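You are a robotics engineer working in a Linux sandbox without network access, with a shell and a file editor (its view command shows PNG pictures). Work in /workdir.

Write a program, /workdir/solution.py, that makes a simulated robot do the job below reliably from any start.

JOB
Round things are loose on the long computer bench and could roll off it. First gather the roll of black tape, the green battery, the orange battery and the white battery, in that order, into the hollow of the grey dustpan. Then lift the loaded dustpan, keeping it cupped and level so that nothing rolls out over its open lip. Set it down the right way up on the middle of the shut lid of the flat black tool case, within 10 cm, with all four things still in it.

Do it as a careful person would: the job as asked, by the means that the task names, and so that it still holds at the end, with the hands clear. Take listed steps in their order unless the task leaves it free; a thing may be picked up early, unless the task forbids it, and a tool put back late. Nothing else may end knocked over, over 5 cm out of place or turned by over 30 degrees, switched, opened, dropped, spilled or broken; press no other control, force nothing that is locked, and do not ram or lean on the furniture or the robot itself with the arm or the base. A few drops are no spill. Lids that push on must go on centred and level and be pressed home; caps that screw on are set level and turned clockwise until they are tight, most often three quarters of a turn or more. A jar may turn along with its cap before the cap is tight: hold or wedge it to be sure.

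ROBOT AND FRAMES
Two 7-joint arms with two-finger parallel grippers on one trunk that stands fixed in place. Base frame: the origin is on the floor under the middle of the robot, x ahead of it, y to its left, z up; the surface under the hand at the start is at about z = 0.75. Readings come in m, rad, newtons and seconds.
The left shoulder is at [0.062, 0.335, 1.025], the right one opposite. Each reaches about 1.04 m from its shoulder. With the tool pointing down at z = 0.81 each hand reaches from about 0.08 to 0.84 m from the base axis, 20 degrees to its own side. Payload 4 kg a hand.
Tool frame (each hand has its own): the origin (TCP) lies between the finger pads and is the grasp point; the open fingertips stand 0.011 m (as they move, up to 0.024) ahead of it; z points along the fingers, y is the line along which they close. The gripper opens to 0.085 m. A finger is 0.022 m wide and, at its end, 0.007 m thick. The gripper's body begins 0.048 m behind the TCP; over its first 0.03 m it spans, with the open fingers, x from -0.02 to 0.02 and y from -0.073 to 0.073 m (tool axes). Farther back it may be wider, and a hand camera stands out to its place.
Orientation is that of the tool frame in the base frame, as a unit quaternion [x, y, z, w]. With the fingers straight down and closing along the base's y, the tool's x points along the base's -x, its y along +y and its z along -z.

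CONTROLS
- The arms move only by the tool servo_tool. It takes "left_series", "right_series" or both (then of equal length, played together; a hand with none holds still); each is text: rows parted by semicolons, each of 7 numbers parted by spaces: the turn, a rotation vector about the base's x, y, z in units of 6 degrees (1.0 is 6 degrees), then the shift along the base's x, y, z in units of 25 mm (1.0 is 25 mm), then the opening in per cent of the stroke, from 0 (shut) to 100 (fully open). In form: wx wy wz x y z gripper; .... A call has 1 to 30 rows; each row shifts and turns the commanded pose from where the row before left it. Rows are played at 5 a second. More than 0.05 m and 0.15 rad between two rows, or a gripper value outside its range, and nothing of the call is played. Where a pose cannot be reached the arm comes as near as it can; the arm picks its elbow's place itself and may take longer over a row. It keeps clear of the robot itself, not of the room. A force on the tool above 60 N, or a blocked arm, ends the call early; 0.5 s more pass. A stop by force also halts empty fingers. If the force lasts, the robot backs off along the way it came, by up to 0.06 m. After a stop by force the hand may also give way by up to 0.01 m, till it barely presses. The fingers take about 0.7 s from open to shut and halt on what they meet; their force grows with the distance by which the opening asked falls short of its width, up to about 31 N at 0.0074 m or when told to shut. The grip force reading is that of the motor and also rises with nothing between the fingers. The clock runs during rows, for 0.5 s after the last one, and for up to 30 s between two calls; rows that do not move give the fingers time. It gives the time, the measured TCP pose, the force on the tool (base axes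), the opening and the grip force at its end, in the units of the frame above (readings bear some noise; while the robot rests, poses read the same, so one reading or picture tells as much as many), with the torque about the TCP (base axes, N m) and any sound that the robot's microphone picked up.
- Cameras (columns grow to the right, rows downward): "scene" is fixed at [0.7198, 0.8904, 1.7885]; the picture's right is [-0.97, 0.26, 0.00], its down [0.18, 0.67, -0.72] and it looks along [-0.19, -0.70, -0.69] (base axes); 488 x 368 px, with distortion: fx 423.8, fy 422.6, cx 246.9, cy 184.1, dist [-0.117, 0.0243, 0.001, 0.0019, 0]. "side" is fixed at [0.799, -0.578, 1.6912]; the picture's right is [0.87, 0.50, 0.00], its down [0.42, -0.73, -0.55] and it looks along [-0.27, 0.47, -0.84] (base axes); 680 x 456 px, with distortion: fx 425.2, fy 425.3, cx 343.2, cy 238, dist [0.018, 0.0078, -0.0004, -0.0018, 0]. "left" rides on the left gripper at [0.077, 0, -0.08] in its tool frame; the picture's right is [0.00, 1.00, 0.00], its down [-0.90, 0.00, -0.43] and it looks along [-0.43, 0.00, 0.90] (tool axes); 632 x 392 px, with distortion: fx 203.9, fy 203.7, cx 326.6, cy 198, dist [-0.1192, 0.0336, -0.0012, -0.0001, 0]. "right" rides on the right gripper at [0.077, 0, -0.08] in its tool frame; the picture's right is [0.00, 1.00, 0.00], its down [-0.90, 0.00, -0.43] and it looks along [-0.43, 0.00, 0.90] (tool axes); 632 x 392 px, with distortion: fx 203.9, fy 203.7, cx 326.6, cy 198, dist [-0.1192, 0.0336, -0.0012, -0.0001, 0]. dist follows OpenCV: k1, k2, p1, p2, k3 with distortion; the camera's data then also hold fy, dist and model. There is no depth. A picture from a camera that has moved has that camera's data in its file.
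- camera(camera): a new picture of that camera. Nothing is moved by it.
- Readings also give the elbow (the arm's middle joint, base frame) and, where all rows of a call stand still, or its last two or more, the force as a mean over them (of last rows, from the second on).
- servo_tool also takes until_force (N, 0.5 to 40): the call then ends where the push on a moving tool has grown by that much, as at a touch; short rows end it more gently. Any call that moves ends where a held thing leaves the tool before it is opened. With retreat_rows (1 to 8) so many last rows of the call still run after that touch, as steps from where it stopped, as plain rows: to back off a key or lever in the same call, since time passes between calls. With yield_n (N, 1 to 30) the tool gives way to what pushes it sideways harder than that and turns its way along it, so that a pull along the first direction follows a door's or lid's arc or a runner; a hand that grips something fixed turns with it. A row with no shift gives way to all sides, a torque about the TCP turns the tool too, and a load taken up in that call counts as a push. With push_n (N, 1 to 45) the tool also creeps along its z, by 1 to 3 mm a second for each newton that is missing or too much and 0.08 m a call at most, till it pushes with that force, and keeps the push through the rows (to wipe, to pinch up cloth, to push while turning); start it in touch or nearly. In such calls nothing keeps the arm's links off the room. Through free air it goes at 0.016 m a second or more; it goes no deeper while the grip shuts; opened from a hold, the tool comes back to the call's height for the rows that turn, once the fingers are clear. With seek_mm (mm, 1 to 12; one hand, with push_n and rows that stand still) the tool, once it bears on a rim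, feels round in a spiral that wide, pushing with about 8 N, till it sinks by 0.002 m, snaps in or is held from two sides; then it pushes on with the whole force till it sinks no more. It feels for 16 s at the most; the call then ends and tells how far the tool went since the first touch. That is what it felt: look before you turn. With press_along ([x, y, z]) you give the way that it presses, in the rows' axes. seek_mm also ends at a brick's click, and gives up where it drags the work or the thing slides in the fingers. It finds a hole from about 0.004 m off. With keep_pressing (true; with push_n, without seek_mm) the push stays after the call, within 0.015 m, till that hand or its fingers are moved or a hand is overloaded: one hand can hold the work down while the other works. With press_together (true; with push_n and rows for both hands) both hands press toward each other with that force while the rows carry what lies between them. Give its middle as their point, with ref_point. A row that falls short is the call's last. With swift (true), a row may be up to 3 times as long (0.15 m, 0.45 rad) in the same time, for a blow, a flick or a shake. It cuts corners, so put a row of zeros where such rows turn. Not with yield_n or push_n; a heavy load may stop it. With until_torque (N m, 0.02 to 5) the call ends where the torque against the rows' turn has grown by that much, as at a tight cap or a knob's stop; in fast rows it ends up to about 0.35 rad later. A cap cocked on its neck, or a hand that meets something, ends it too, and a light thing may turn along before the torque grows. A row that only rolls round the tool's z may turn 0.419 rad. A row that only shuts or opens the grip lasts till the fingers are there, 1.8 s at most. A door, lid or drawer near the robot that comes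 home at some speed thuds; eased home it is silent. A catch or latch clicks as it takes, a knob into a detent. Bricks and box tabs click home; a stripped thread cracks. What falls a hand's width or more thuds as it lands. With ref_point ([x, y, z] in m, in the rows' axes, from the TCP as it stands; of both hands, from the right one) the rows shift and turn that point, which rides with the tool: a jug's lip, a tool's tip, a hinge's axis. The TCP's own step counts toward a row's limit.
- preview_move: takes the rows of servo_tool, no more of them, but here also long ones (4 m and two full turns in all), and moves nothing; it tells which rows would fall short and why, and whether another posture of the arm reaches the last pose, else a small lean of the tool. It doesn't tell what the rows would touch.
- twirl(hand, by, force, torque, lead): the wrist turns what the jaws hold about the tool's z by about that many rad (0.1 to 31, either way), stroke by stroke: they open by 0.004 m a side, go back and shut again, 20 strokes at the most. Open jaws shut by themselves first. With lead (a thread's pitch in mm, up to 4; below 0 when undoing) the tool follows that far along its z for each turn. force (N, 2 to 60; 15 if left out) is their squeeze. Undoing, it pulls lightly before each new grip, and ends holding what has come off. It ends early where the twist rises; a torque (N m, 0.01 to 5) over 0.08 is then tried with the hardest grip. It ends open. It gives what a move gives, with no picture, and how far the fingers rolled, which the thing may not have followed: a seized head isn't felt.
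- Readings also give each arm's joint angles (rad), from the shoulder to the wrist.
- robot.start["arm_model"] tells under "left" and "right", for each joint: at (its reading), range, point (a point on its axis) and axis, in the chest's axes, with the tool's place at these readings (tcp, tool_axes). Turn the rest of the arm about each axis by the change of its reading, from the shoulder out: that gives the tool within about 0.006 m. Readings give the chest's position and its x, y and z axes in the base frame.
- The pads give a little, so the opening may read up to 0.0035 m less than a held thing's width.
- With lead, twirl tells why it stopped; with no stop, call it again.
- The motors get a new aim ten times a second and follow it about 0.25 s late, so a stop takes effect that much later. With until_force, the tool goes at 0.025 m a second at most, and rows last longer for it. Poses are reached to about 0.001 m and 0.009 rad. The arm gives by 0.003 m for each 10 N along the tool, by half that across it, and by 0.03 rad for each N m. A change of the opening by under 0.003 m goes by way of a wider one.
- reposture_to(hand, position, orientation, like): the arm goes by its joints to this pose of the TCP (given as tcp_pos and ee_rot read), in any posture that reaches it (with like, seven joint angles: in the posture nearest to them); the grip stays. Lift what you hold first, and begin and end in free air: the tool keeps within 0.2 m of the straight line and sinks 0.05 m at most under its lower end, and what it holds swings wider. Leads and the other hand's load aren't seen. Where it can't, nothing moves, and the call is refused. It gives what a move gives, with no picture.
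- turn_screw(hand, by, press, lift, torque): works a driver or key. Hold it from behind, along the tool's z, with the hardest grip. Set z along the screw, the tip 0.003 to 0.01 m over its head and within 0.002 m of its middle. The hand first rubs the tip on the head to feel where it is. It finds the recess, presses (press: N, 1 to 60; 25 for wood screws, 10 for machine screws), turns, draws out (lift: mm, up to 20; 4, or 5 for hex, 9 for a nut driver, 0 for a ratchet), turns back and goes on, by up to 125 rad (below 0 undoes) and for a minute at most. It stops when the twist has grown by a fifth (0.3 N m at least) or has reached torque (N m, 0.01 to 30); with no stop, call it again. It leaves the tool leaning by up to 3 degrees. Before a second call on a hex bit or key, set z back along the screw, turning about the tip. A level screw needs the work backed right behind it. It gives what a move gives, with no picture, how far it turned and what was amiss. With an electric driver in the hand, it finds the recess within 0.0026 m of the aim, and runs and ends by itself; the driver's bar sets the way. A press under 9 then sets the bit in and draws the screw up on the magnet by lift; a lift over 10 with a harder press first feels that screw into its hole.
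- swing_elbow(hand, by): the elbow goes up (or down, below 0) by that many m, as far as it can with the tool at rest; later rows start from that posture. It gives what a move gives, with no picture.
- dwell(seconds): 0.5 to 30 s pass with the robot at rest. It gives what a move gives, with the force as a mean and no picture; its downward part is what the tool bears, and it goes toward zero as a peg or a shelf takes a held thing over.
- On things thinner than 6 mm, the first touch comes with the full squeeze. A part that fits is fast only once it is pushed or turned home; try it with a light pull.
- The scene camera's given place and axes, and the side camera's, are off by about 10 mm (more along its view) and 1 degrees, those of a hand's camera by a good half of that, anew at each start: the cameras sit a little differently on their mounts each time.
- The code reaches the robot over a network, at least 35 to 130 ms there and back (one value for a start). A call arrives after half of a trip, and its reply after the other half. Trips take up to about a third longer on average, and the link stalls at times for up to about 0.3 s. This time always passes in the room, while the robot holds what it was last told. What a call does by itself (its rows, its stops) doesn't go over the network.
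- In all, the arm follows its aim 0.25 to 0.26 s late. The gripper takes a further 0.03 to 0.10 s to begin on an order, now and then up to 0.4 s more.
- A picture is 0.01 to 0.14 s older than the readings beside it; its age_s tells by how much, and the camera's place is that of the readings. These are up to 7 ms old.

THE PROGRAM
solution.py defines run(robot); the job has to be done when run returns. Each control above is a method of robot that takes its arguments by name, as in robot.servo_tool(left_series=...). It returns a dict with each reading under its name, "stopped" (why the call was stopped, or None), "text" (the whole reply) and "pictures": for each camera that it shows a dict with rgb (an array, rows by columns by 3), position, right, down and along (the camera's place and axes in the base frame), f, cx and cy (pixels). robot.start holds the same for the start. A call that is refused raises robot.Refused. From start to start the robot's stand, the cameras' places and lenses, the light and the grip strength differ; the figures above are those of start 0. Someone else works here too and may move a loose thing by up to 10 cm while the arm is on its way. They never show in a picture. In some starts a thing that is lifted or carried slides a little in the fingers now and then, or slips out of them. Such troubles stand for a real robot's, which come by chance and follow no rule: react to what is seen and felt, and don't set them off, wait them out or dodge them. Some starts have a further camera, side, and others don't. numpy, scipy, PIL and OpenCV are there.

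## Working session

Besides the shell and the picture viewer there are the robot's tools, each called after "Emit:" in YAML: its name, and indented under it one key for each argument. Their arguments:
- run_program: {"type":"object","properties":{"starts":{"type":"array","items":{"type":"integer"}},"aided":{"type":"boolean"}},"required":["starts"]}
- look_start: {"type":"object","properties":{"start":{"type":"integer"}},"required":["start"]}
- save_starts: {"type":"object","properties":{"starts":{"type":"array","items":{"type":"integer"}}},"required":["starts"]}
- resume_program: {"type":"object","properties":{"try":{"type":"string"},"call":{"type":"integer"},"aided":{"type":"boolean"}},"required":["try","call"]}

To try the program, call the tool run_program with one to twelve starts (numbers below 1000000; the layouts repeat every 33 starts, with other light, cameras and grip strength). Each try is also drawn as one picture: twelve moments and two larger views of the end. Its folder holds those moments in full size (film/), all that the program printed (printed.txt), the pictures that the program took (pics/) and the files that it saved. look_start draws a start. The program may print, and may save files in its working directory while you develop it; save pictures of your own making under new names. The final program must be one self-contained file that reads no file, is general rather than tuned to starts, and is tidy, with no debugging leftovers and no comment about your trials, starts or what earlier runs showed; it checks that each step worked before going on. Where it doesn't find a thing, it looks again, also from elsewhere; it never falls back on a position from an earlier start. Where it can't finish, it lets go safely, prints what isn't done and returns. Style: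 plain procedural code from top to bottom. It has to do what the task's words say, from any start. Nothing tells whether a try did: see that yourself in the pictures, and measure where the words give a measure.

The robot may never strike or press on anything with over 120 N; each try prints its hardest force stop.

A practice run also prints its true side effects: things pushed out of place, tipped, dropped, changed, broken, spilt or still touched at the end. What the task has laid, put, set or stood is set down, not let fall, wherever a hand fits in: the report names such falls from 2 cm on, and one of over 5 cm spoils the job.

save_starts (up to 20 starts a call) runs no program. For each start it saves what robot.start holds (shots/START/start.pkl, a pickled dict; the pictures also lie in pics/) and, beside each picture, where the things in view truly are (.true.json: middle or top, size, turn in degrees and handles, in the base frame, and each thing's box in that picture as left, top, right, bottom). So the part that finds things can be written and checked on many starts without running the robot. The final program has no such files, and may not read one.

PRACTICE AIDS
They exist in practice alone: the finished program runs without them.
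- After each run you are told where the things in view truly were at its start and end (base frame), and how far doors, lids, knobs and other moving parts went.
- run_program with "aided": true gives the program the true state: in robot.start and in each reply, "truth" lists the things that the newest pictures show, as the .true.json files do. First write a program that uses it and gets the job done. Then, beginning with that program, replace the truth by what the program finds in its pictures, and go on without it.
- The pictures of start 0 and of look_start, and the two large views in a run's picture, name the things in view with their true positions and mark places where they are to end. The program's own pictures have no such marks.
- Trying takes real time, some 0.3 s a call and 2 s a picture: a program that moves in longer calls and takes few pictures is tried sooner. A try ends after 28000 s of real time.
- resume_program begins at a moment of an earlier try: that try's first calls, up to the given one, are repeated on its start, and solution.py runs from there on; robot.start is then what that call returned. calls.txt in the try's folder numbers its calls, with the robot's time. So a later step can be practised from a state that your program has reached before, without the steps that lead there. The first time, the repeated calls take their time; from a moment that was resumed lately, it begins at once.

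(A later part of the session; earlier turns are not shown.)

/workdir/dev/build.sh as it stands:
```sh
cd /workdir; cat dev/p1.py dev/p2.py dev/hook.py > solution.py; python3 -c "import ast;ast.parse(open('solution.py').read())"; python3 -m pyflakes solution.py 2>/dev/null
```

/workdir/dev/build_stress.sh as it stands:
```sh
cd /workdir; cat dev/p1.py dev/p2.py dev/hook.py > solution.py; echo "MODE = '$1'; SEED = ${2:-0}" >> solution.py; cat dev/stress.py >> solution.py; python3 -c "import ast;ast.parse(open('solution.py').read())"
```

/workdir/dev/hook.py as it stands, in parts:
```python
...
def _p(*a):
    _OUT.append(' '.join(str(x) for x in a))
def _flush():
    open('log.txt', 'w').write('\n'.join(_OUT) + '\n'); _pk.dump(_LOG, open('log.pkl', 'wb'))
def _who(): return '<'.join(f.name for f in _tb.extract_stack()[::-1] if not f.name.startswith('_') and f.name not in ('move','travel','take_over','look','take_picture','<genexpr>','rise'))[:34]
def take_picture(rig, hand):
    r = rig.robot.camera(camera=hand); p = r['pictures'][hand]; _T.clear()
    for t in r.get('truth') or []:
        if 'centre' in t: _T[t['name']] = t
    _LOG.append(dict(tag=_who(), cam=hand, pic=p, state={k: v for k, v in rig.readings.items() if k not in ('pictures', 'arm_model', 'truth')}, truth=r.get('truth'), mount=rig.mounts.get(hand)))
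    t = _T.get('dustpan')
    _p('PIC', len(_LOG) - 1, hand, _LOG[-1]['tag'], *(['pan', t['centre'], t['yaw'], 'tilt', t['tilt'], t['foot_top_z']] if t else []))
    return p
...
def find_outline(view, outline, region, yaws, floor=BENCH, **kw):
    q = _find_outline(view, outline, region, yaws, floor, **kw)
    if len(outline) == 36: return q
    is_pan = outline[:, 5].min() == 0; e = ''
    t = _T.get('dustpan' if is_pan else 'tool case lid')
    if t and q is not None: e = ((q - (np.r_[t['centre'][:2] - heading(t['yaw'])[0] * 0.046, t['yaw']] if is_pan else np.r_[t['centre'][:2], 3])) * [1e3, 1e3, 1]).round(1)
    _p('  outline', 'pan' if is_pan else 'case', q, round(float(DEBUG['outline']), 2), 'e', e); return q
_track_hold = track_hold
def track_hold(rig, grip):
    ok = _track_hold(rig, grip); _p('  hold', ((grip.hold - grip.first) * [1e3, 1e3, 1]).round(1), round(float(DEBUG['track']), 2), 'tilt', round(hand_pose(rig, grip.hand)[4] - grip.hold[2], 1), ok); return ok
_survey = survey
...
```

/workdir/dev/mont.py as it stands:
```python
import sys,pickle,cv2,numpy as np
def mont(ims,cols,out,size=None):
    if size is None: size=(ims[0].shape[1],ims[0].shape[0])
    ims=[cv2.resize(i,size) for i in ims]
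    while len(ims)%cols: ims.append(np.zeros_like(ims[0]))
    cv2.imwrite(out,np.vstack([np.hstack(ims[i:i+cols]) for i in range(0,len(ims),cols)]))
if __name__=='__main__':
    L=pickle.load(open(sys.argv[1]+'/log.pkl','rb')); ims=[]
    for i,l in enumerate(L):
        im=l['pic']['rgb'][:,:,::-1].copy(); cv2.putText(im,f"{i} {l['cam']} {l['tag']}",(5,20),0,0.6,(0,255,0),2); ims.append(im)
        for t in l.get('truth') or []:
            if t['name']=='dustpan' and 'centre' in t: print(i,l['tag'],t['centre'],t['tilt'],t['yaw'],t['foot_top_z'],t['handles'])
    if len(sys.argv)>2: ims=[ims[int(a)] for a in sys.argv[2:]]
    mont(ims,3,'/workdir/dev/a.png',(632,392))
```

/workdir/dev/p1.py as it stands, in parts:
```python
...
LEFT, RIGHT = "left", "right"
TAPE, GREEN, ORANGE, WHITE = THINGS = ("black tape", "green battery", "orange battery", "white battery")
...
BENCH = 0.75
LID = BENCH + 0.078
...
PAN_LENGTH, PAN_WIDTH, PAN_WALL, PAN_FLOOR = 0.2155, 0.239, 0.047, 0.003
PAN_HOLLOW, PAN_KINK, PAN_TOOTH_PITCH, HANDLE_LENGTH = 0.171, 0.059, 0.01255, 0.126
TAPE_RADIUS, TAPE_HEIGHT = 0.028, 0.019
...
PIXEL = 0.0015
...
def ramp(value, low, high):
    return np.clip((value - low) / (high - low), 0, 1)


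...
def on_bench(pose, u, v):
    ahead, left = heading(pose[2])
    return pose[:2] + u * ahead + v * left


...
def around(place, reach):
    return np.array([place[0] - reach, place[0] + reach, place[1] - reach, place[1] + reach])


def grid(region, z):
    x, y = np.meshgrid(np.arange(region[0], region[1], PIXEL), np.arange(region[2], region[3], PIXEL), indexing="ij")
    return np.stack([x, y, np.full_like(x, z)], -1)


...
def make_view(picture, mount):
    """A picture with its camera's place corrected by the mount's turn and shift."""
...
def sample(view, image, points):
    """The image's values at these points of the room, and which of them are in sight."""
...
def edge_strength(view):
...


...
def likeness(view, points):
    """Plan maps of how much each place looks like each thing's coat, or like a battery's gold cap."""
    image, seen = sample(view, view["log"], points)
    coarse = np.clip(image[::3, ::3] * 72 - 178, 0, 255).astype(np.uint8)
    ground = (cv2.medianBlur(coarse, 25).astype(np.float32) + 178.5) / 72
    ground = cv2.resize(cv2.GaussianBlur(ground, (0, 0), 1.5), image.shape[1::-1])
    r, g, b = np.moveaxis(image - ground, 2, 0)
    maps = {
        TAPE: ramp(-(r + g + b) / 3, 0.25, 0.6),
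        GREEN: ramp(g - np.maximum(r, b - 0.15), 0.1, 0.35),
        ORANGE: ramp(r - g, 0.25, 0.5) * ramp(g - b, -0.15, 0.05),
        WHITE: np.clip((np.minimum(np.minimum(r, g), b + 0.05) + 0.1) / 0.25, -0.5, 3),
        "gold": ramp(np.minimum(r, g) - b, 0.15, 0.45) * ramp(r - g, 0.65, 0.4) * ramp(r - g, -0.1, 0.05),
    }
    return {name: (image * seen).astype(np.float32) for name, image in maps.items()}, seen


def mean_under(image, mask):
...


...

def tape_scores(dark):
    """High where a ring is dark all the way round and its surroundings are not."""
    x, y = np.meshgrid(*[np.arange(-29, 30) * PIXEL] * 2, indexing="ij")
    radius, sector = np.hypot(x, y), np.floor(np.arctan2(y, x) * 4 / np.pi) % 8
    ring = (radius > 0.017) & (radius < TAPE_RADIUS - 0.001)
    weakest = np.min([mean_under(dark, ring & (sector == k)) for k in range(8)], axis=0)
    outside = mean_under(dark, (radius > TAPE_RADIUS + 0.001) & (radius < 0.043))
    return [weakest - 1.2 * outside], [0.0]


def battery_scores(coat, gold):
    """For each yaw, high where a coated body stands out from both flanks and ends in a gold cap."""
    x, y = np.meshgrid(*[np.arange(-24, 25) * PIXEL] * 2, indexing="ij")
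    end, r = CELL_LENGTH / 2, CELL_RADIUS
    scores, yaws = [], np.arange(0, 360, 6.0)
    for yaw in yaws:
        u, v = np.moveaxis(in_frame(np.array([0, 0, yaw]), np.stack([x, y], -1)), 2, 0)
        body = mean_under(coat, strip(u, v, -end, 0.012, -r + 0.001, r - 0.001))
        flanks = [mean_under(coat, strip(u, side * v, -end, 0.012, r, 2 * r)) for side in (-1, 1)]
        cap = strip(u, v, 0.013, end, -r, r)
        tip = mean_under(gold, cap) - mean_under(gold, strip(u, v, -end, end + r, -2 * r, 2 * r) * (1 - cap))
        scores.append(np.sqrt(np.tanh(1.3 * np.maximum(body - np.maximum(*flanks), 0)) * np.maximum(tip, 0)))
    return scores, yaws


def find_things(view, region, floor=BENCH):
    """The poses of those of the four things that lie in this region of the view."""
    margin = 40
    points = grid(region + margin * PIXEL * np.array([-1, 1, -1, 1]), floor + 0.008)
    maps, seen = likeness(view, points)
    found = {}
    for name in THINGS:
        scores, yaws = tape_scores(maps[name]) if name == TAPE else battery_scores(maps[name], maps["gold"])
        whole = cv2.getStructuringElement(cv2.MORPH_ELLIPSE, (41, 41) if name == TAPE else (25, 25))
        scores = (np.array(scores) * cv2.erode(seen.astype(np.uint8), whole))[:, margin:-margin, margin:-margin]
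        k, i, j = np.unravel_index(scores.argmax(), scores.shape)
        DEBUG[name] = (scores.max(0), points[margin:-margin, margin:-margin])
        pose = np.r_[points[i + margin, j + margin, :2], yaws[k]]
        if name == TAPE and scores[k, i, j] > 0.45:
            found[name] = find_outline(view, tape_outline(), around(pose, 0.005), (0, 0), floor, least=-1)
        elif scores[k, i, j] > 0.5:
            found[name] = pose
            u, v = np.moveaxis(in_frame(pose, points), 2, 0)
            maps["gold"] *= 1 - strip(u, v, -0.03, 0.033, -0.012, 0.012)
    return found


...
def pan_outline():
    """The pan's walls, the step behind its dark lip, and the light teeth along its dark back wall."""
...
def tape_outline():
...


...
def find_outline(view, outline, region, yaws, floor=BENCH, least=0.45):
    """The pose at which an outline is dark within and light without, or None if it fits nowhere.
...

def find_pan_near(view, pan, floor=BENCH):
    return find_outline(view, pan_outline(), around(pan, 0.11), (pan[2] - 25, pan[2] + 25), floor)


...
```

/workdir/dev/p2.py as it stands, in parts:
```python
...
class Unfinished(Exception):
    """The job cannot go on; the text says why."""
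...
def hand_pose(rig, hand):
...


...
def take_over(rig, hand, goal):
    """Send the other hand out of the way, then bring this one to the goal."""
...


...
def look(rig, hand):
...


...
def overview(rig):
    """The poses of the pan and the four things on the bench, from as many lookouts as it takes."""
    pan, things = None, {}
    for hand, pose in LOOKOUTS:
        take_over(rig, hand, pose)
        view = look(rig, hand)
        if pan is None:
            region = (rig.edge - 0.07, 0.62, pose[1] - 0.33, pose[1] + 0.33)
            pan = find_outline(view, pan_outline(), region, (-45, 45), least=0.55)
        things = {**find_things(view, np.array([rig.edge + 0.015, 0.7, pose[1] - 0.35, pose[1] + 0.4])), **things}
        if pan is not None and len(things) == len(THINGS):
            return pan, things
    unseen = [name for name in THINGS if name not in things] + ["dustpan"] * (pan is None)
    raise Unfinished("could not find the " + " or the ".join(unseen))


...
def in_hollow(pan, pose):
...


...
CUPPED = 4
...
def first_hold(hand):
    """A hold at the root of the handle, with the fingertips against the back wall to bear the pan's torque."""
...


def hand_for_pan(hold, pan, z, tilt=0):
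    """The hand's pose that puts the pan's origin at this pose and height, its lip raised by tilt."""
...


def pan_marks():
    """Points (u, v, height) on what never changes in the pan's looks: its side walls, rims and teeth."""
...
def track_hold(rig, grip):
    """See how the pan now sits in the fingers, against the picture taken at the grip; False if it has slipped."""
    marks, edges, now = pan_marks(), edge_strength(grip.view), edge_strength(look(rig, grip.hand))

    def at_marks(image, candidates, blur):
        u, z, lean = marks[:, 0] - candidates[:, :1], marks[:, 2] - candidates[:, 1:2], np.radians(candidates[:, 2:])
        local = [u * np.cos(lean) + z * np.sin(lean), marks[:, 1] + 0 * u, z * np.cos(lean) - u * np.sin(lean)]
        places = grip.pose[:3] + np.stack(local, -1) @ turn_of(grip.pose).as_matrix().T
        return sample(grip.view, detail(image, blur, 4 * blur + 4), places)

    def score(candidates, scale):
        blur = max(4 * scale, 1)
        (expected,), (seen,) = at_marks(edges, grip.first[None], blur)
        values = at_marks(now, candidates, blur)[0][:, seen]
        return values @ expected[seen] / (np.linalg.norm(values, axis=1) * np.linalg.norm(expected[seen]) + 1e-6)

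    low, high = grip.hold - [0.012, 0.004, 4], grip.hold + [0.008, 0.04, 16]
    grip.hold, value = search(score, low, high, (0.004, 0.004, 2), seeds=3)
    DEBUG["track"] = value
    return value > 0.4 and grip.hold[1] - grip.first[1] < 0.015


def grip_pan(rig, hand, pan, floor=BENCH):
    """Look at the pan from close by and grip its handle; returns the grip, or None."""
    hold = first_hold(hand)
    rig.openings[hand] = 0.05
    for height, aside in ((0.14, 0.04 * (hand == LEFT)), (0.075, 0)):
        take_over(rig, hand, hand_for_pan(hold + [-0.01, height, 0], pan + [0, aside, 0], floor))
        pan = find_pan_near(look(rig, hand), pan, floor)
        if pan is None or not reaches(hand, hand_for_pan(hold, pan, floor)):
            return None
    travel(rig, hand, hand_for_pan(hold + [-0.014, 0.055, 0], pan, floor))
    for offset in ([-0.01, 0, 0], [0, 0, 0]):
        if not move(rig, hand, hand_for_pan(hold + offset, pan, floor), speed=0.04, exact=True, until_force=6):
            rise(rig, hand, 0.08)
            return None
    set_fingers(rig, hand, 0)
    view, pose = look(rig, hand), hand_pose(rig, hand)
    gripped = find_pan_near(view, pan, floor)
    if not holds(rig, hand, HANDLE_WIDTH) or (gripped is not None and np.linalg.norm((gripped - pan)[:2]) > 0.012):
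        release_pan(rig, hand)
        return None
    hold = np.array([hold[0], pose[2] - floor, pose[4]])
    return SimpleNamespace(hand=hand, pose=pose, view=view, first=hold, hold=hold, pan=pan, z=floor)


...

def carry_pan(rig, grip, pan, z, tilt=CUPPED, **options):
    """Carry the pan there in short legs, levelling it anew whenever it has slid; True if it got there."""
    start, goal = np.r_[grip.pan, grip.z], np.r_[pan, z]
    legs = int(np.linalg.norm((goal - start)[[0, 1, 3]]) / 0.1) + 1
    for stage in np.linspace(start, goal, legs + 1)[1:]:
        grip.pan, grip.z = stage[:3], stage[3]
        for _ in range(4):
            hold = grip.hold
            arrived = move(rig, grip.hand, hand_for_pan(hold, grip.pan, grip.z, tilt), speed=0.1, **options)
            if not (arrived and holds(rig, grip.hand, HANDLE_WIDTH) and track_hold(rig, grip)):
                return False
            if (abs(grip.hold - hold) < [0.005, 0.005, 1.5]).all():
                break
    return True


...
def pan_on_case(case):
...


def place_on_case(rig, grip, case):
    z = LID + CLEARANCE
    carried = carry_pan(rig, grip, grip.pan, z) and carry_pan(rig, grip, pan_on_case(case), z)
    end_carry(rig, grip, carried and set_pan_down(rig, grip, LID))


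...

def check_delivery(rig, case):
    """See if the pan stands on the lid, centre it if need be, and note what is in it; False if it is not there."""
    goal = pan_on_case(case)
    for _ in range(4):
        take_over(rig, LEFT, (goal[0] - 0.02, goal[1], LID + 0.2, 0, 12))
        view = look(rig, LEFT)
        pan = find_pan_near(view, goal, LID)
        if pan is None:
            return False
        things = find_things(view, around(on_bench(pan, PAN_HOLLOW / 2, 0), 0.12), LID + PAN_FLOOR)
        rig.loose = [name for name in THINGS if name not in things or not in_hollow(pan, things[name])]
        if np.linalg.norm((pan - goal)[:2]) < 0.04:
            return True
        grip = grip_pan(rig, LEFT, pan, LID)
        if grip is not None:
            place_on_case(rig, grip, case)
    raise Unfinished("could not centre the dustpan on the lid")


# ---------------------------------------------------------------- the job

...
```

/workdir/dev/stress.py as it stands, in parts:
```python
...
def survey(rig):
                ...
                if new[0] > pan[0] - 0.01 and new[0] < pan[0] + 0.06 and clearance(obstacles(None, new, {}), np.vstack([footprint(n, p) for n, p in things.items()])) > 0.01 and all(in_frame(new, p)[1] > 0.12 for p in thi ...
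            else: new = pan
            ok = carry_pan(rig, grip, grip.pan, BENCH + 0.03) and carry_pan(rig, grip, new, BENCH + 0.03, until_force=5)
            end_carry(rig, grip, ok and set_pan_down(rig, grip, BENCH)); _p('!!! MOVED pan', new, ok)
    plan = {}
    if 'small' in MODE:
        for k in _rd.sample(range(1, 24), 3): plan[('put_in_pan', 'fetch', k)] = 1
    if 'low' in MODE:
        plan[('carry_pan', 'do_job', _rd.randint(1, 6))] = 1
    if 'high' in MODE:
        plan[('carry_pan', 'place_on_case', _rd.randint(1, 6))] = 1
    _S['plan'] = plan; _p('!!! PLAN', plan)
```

View /workdir/dev/a.png

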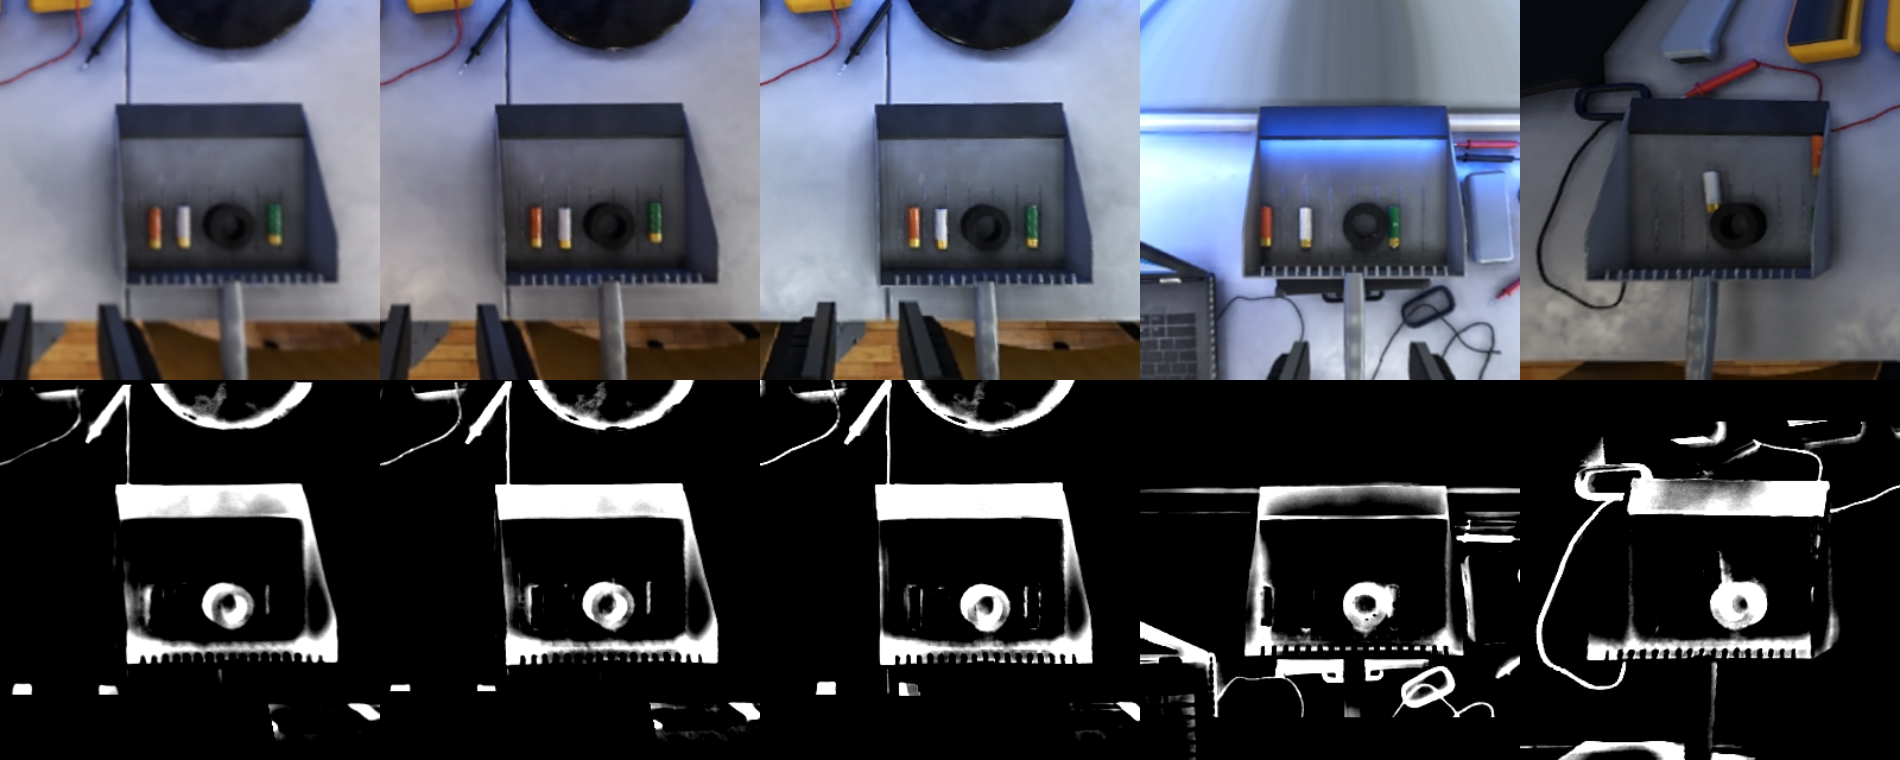

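```bash
cd /workdir && cat > dev/t19.py <<'EOF'
import sys,pickle,time,glob; sys.path.insert(0,'dev')
exec(open('dev/p1.py').read()); exec(open('dev/p2.py').read())
np.set_printoptions(precision=2,suppress=True,linewidth=200)
C=pickle.load(open('/tmp/C.pkl','rb')); R={}
x,y=np.meshgrid(*[np.arange(-29,30)*PIXEL]*2,indexing='ij'); radius=np.hypot(x,y); sector=np.floor(np.arctan2(y,x)*4/np.pi)%8
for c in C:
    view=make_view(c['pic'],c['mount']); yy=c['pose'][1]; t=c['truth'].get('insulating tape')
    region,floor=(np.array([0.346,0.7,yy-.35,yy+.4]),BENCH) if c['tag']=='overv' else (around((0.79,yy),0.12),LID+PAN_FLOOR)
    points=grid(region+40*PIXEL*np.array([-1,1,-1,1]),floor+0.008)
    image,seen=sample(view,view['log'],points)
    coarse=np.clip(image[::3,::3]*72-178,0,255).astype(np.uint8); ground=(cv2.medianBlur(coarse,25).astype(np.float32)+178.5)/72
    ground=cv2.resize(cv2.GaussianBlur(ground,(0,0),1.5),image.shape[1::-1]); rel=(image-ground).mean(2); grey=image.mean(2)
    ok=cv2.erode(seen.astype(np.uint8),cv2.getStructuringElement(cv2.MORPH_ELLIPSE,(41,41)))
    S={}
    ring=(radius>0.017)&(radius<0.027)
    for lo,hi in ((0.25,0.6),(0.15,0.45)):
        dark=(ramp(-rel,lo,hi)*seen).astype(np.float32)
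        inn=np.array([mean_under(dark,ring&(sector==k)) for k in range(8)]); out=np.array([mean_under(dark,(radius>0.031)&(radius<0.043)&(sector==k)) for k in range(8)])
        S[f'old{lo}']=inn.min(0)-1.2*out.mean(0); d=np.sort(inn-out,0); S[f'd2_{lo}']=d[:2].mean(0); S[f'd3_{lo}']=d[:3].mean(0)
    for r0,r1 in ((0.031,0.04),(0.032,0.046)):
        inn=np.array([mean_under(grey,ring&(sector==k)) for k in range(8)]); out=np.array([mean_under(grey,(radius>r0)&(radius<r1)&(sector==k)) for k in range(8)])
        for sc in (0.2,0.4):
            d=np.sort(np.tanh((out-inn)/sc),0); S[f'g1_{r1}_{sc}']=d[0]; S[f'g2_{r1}_{sc}']=d[:2].mean(0); S[f'g3_{r1}_{sc}']=d[:3].mean(0); S[f'g8_{r1}_{sc}']=d.mean(0)
            S[f'gm_{r1}_{sc}']=np.tanh((np.sort(out,0)[:2].mean(0)-inn.max(0))/sc)
    P=points[40:-40,40:-40]; d=np.linalg.norm(P[...,:2]-(t['centre'][:2] if t else [9,9]),axis=2); o=ok[40:-40,40:-40]>0
    for n,s in S.items():
        s=np.where(o,s[40:-40,40:-40],-1); tr=s[d<0.012].max() if (d<0.012).any() and o[d<0.012].all() else np.nan
        f=np.where(d>0.03,s,-1); k=np.unravel_index(f.argmax(),f.shape); R.setdefault(n,[]).append((tr,f.max(),c['run'][4:]+':'+str(c['i']),P[k][:2]))
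for n,r in R.items():
    lo=sorted([q for q in r if q[0]==q[0]],key=lambda q:q[0])[:4]; hi=sorted(r,key=lambda q:-q[1])[:4]
    print(n.ljust(14),'true',np.array([q[0] for q in lo]),lo[0][2],'false',np.array([q[1] for q in hi]),hi[0][2],hi[0][3])
EOF
time python3 dev/t19.py
```

```text
old0.25        true [0.48 0.5  0.6  0.6 ] start28:45 false [0.49 0.46 0.45 0.44] start28:49 [0.51 0.46]
d2_0.25        true [0.49 0.51 0.53 0.56] start13:12 false [0.37 0.36 0.35 0.35] start30:34 [ 0.42 -0.46]
d3_0.25        true [0.57 0.58 0.6  0.63] start13:12 false [0.41 0.41 0.4  0.39] start29:35 [ 0.61 -0.29]
old0.15        true [0.56 0.66 0.67 0.67] start28:45 false [0.49 0.45 0.45 0.45] start27:24 [ 0.59 -0.24]
d2_0.15        true [0.32 0.36 0.39 0.41] start13:12 false [0.49 0.47 0.46 0.44] start26:24 [ 0.41 -0.47]
d3_0.15        true [0.39 0.43 0.47 0.48] start13:12 false [0.49 0.47 0.47 0.46] start26:24 [ 0.41 -0.47]
g1_0.04_0.2    true [0.9  0.91 0.91 0.93] start27:43 false [0.95 0.92 0.91 0.87] start28:49 [0.5  0.45]
g2_0.04_0.2    true [0.91 0.92 0.94 0.95] start12:49 false [0.96 0.93 0.91 0.87] start28:49 [0.5  0.45]
g3_0.04_0.2    true [0.94 0.94 0.95 0.96] start27:43 false [0.97 0.93 0.92 0.9 ] start28:49 [0.5  0.45]
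g8_0.04_0.2    true [0.98 0.98 0.98 0.98] start27:43 false [0.99 0.96 0.96 0.95] start28:49 [0.5  0.45]
gm_0.04_0.2    true [0.74 0.74 0.76 0.78] start18:21 false [0.39 0.33 0.26 0.22] start28:49 [0.5  0.45]
g1_0.04_0.4    true [0.63 0.65 0.65 0.69] start27:43 false [0.72 0.65 0.64 0.58] start28:49 [0.5  0.45]
g2_0.04_0.4    true [0.65 0.67 0.7  0.72] start12:49 false [0.77 0.67 0.65 0.61] start28:49 [0.5  0.45]
g3_0.04_0.4    true [0.72 0.74 0.75 0.75] start27:43 false [0.78 0.68 0.67 0.67] start28:49 [0.5  0.45]
g8_0.04_0.4    true [0.87 0.87 0.87 0.88] start14:44 false [0.9  0.86 0.85 0.84] start28:49 [0.51 0.45]
gm_0.04_0.4    true [0.44 0.45 0.46 0.48] start18:21 false [0.2  0.17 0.13 0.11] start28:49 [0.5  0.45]
g1_0.046_0.2   true [0.9  0.93 0.94 0.95] start27:43 false [0.97 0.94 0.93 0.91] start28:49 [0.5  0.46]
g2_0.046_0.2   true [0.93 0.95 0.95 0.96] start27:43 false [0.98 0.94 0.94 0.92] start28:49 [0.51 0.45]
g3_0.046_0.2   true [0.95 0.97 0.97 0.97] start27:43 false [0.98 0.95 0.94 0.93] start28:49 [0.51 0.45]
g8_0.046_0.2   true [0.98 0.99 0.99 0.99] start27:43 false [0.99 0.97 0.97 0.97] start28:49 [0.51 0.45]
gm_0.046_0.2   true [0.77 0.78 0.79 0.82] start18:21 false [0.65 0.62 0.57 0.54] start28:49 [0.49 0.45]
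g1_0.046_0.4   true [0.63 0.68 0.71 0.72] start27:43 false [0.77 0.7  0.67 0.65] start28:49 [0.5  0.46]
g2_0.046_0.4   true [0.7  0.74 0.75 0.76] start27:43 false [0.81 0.71 0.69 0.66] start28:49 [0.51 0.45]
g3_0.046_0.4   true [0.76 0.8  0.81 0.81] start27:43 false [0.84 0.72 0.71 0.71] start28:49 [0.51 0.45]
g8_0.046_0.4   true [0.89 0.9  0.91 0.91] start27:43 false [0.93 0.87 0.86 0.86] start28:49 [0.51 0.45]
gm_0.046_0.4   true [0.47 0.48 0.49 0.52] start18:21 false [0.37 0.34 0.31 0.29] start28:49 [0.49 0.45]
real	1m34.042s
user	1m33.484s
sys	0m0.766s
```

```bash
cd /workdir && cp dev/p1.py dev/p1_old.py && cp dev/p2.py dev/p2_old.py && python3 - <<'EOF'
s=open('dev/p1.py').read()
s=s.replace('''        TAPE: ramp(-(r + g + b) / 3, 0.25, 0.6),
''','''        "light": image.mean(2),
''')
s=s.replace('''    """Plan maps of how much each place looks like each thing's coat, or like a battery's gold cap."""''','''    """Plan maps of how light each place is and how much it looks like each battery's coat or gold cap."""''')
old=s[s.index('def tape_scores'):s.index('def battery_scores')]
new='''def tape_scores(light):
    """High where even the lightest part of a ring is darker than the darkest quarter of its surroundings."""
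    x, y = np.meshgrid(*[np.arange(-27, 28) * PIXEL] * 2, indexing="ij")
    beyond, sector = np.hypot(x, y) - TAPE_RADIUS, np.floor(np.arctan2(y, x) * 4 / np.pi) % 8
    ring, outside = (np.sort([mean_under(light, (low < beyond) & (beyond < high) & (sector == k)) for k in range(8)], 0)
                     for low, high in ((-0.011, -0.001), (0.003, 0.012)))
    return [np.tanh((outside[:2].mean(0) - ring[-1]) / 0.2)], [0.0]


'''
s=s.replace(old,new)
s=s.replace('tape_scores(maps[name]) if','tape_scores(maps["light"]) if')
s=s.replace('''        if name == TAPE and scores[k, i, j] > 0.45:
            found[name] = find_outline(view, tape_outline(), around(pose, 0.005), (0, 0), floor, least=-1)
        elif scores[k, i, j] > 0.5:
            found[name] = pose
''','''        if scores[k, i, j] < 0.5:
            continue
        if name == TAPE:
            found[name] = find_outline(view, tape_outline(), around(pose, 0.005), (0, 0), floor, least=-1)
        else:
            found[name] = pose
''')
s=s.replace('''def find_pan_near(view, pan, floor=BENCH):
    return find_outline(view, pan_outline(), around(pan, 0.11), (pan[2] - 25, pan[2] + 25), floor)
''','''def find_pan(view, region, yaws, floor=BENCH, least=0.45):
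    """The pose of the pan, standing flat or else propped on something low at either side or both; or None."""
    outline = pan_outline()
    for props in itertools.product((0, 0.012), repeat=2):
        floors = floor + np.interp(outline[:, 1:2], (-PAN_WIDTH / 2, PAN_WIDTH / 2), props)
        pan = find_outline(view, outline, region, yaws, floors, least)
        if pan is not None:
            return pan
    return None


def find_pan_near(view, pan, floor=BENCH):
    return find_pan(view, around(pan, 0.11), (pan[2] - 25, pan[2] + 25), floor)
''')
open('dev/p1.py','w').write(s)
EOF
cat > dev/t20.py <<'EOF'
import sys,pickle,time,glob; sys.path.insert(0,'dev')
exec(open('dev/p1.py').read()); exec(open('dev/p2.py').read())
np.set_printoptions(precision=2,suppress=True,linewidth=200)
R=[]
for f in sorted(glob.glob('runs/0[01][089]_*/log.pkl')):
    L=pickle.load(open(f,'rb'))
    for i,l in enumerate(L):
        if not l['tag'].startswith(('pick_up','overview','check')): continue
        t=[t for t in l['truth'] or [] if t['name']=='insulating tape' and 'centre' in t]; t=t[0] if t else None
        pose=hand_pose(SimpleNamespace(readings=l['state']),l['cam']); view=make_view(l['pic'],l['mount']); y=pose[1]
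        region,floor={'p':(around(pose,0.07),BENCH),'o':(np.array([0.346,0.7,y-.35,y+.4]),BENCH),'c':(around((0.79,y),0.12),LID+PAN_FLOOR)}[l['tag'][0]]
        points=grid(region+40*PIXEL*np.array([-1,1,-1,1]),floor+0.008); maps,seen=likeness(view,points)
        s=tape_scores(maps['light'])[0][0]*cv2.erode(seen.astype(np.uint8),cv2.getStructuringElement(cv2.MORPH_ELLIPSE,(41,41)))
        s=s[40:-40,40:-40]; P=points[40:-40,40:-40]; d=np.linalg.norm(P[...,:2]-(t['centre'][:2] if t else [9,9]),axis=2)
        k=np.unravel_index(np.where(d<0.03,s,-2).argmax(),s.shape); tr=s[k] if d.min()<0.002 else np.nan; err=np.nan
        if tr>0.5: err=np.linalg.norm(find_outline(view,tape_outline(),around(P[k],0.005),(0,0),floor,least=-1)[:2]-t['centre'][:2])
        R.append((tr,np.where(d>0.03,s,-1).max(),d[k]*1e3,err*1e3,f[5:-8],i,l['tag'][:5]))
for r in sorted([r for r in R if r[0]==r[0]],key=lambda r:r[0])[:10]: print('low',np.array(r[:4]),*r[4:])
for r in sorted(R,key=lambda r:-r[1])[:5]: print('false',np.array(r[:4]),*r[4:])
for r in sorted([r for r in R if r[3]==r[3]],key=lambda r:-r[3])[:5]: print('err',np.array(r[:4]),*r[4:])
for r in sorted([r for r in R if r[3]==r[3] and r[6][0]=='p'],key=lambda r:-r[3])[:3]: print('err',np.array(r[:4]),*r[4:])
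EOF
python3 dev/t20.py
```

```text
low [-0.   0.  29.8  nan] 010_start28 48 overv
low [ 0.74 -0.    5.79  2.28] 009_start18 21 overv
low [ 0.74 -0.    0.6   1.43] 008_start13 24 overv
low [ 0.76 -0.    2.27  2.14] 010_start30 34 overv
low [ 0.78 -0.    0.54  0.94] 008_start12 49 check
low [0.83 0.19 3.07 2.27] 008_start12 18 overv
low [0.83 0.11 5.45 3.7 ] 009_start21 17 overv
low [0.83 0.01 7.37 3.05] 009_start23 24 overv
low [0.84 0.12 4.97 3.71] 009_start21 26 overv
low [0.84 0.08 1.17 1.04] 009_start27 43 check
false [0.99 0.39 6.22 2.92] 010_start28 49 overv
false [0.93 0.26 2.92 1.5 ] 008_start10 45 check
false [0.88 0.23 7.06 2.33] 009_start18 15 overv
false [   nan   0.22 281.73    nan] 008_start15 19 pick_
false [0.93 0.22 3.77 1.94] 010_start31 19 overv
err [ 0.87 -0.    8.32  8.97] 010_start28 45 overv
err [ 0.96 -0.    5.76  3.88] 010_start28 47 overv
err [0.91 0.07 6.4  3.72] 009_start21 20 overv
err [0.84 0.12 4.97 3.71] 009_start21 26 overv
err [0.83 0.11 5.45 3.7 ] 009_start21 17 overv
err [ 0.99 -0.    3.68  2.42] 009_start17 13 pick_
err [ 0.99 -0.    2.47  2.33] 009_start20 13 pick_
err [ 0.99 -0.    3.23  2.22] 009_start21 13 pick_
```

```bash
cd /workdir && diff dev/p1_old.py dev/p1.py | grep -c '^[<>]'; diff dev/p2_old.py dev/p2.py | wc -l; python3 - <<'EOF'
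s=open('dev/p2.py').read()
def rep(a,b):
    global s
    assert s.count(a)==1,(s.count(a),a)
    s=s.replace(a,b)
rep('pan = find_outline(view, pan_outline(), region, (-45, 45), least=0.55)','pan = find_pan(view, region, (-45, 45), least=0.55)')
rep('''    """See how the pan now sits in the fingers, against the picture taken at the grip; False if it has slipped."""
    marks, edges, now = pan_marks(), edge_strength(grip.view), edge_strength(look(rig, grip.hand))
''','''    """See how the pan now sits in the fingers, against a picture of a known hold; False if it has slipped."""
    view = look(rig, grip.hand)
    marks, edges, now = pan_marks(), edge_strength(grip.view), edge_strength(view)
''')
rep('at_marks(edges, grip.first[None], blur)','at_marks(edges, grip.known[None], blur)')
rep('''    return value > 0.4 and grip.hold[1] - grip.first[1] < 0.015
''','''    if grip.hold[2] - grip.known[2] > 6:
        grip.view, grip.pose, grip.known = view, hand_pose(rig, grip.hand), grip.hold
    return value > 0.4 and grip.hold[1] < first_hold(grip.hand)[1] + 0.015
''')
rep('view=view, first=hold, hold=hold','view=view, known=hold, hold=hold')
rep('def carry_pan(rig, grip, pan, z, tilt=CUPPED, **options):','def carry_pan(rig, grip, pan, z, tilt=CUPPED, leg=0.05, **options):')
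rep('[[0, 1, 3]]) / 0.1) + 1','[[0, 1, 3]]) / leg) + 1')
rep('hand_for_pan(hold, grip.pan, grip.z, tilt), speed=0.1, **options)','hand_for_pan(hold, grip.pan, grip.z, tilt), speed=0.09, **options)')
rep('carried = carry_pan(rig, grip, grip.pan, z) and carry_pan(rig, grip, pan_on_case(case), z)','carried = all(carry_pan(rig, grip, pan, z, leg=0.1) for pan in (grip.pan, pan_on_case(case)))')
old=s[s.index('def check_delivery'):s.index('# ---------------------------------------------------------------- the job')]
new='''def inspect_lid(rig, case):
    """The pose of the pan on the lid, or None; notes which things are not seen in its hollow."""
    goal, pan, inside = pan_on_case(case), None, set()
    for aside in (0, -0.05, 0.05):
        take_over(rig, LEFT, (goal[0] - 0.02, goal[1] + aside, LID + 0.2, 0, 12))
        view = look(rig, LEFT)
        pan = find_pan_near(view, goal, LID) if pan is None else pan
        if pan is not None:
            things = find_things(view, around(on_bench(pan, PAN_HOLLOW / 2, 0), 0.12), LID + PAN_FLOOR)
            inside |= {name for name in things if in_hollow(pan, things[name])}
            rig.loose = [name for name in THINGS if name not in inside]
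            if not rig.loose:
                break
    return pan


def check_delivery(rig, case):
    """See if the pan stands on the lid and centre it if need be; False if it is not there."""
    for _ in range(4):
        pan = inspect_lid(rig, case)
        if pan is None:
            return False
        if np.linalg.norm((pan - pan_on_case(case))[:2]) < 0.04:
            return True
        grip = grip_pan(rig, LEFT, pan, LID)
        if grip is not None:
            place_on_case(rig, grip, case)
    raise Unfinished("could not centre the dustpan on the lid")


'''
s=s.replace(old,new)
open('dev/p2.py','w').write(s)
h=open('dev/hook.py').read()
h=h.replace("((grip.hold - grip.first) * [1e3, 1e3, 1])","((grip.hold - first_hold(grip.hand)) * [1e3, 1e3, 1])")
h=h.replace("_p('  outline', 'pan' if is_pan else 'case', q,","_p('  outline', 'pan' if is_pan else 'case', q,")
h=h.replace("""    if len(outline) == 36: return q
    is_pan = outline[:, 5].min() == 0; e = ''
""","""    if len(outline) == 36: return q
    is_pan = outline[:, 5].min() == 0; e = ''
    if is_pan and q is None and np.min(floor) < np.min(floor) // 0.078 * 0 + (LID if np.min(floor) > 0.8 else BENCH) + 0.011: return q
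""")
open('dev/hook.py','w').write(h)
EOF
grep -n "first\b" dev/p2.py; sed -n '/^def deliver/,/^def inspect_lid/p' dev/p2.py
```

```text
40
0
42:    for first in range(0, len(rows), 30):
43:        series = "; ".join(" ".join(f"{number:.4f}" for number in row) for row in rows[first:first + 30])
def deliver(rig, pan):
    """One attempt at carrying the pan from the bench onto the case; returns the case's pose."""
    case = find_case(rig)
    grip = grip_pan(rig, LEFT, pan)
    if grip is None:
        return case
    if lift_pan(rig, grip) and carry_pan(rig, grip, (grip.pan[0], case[1] - 0.27, 0), grip.z):
        case = case_seen_from_right(rig, case)
        place_on_case(rig, grip, case)
    else:
        end_carry(rig, grip, False)
    return case


def inspect_lid(rig, case):
```

```bash
cd /workdir && sed -i "s/plan\[('carry_pan', 'do_job', _rd.randint(1, 6))\]/plan[('carry_pan', 'do_job', _rd.randint(6, 12))]/" dev/stress.py && sed -i "s/_pk.dump(_LOG, open('log.pkl', 'wb'))/_pk.dump(_LOG[12:][-48:], open('log.pkl', 'wb'))/" dev/hook.py && sed -i "s/_LOG.append(dict(tag=_who(),/_LOG.append(dict(i=len(_LOG), tag=_who(),/" dev/hook.py && sed -i "s/    if len(sys.argv)>2: ims=\[ims\[int(a)\] for a in sys.argv\[2:\]\]/    if len(sys.argv)>2: ims=[ims[int(a)-L[0].get('i',0)] for a in sys.argv[2:]]/; s/f\"{i} {l\['cam'\]}/f\"{l.get('i',i)} {l['cam']}/" dev/mont.py && sh dev/build_stress.sh "scramble low" 1; tail -3 solution.py
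```

```text
    if 'high' in MODE:
        plan[('carry_pan', 'place_on_case', _rd.randint(1, 6))] = 1
    _S['plan'] = plan; _p('!!! PLAN', plan)
```

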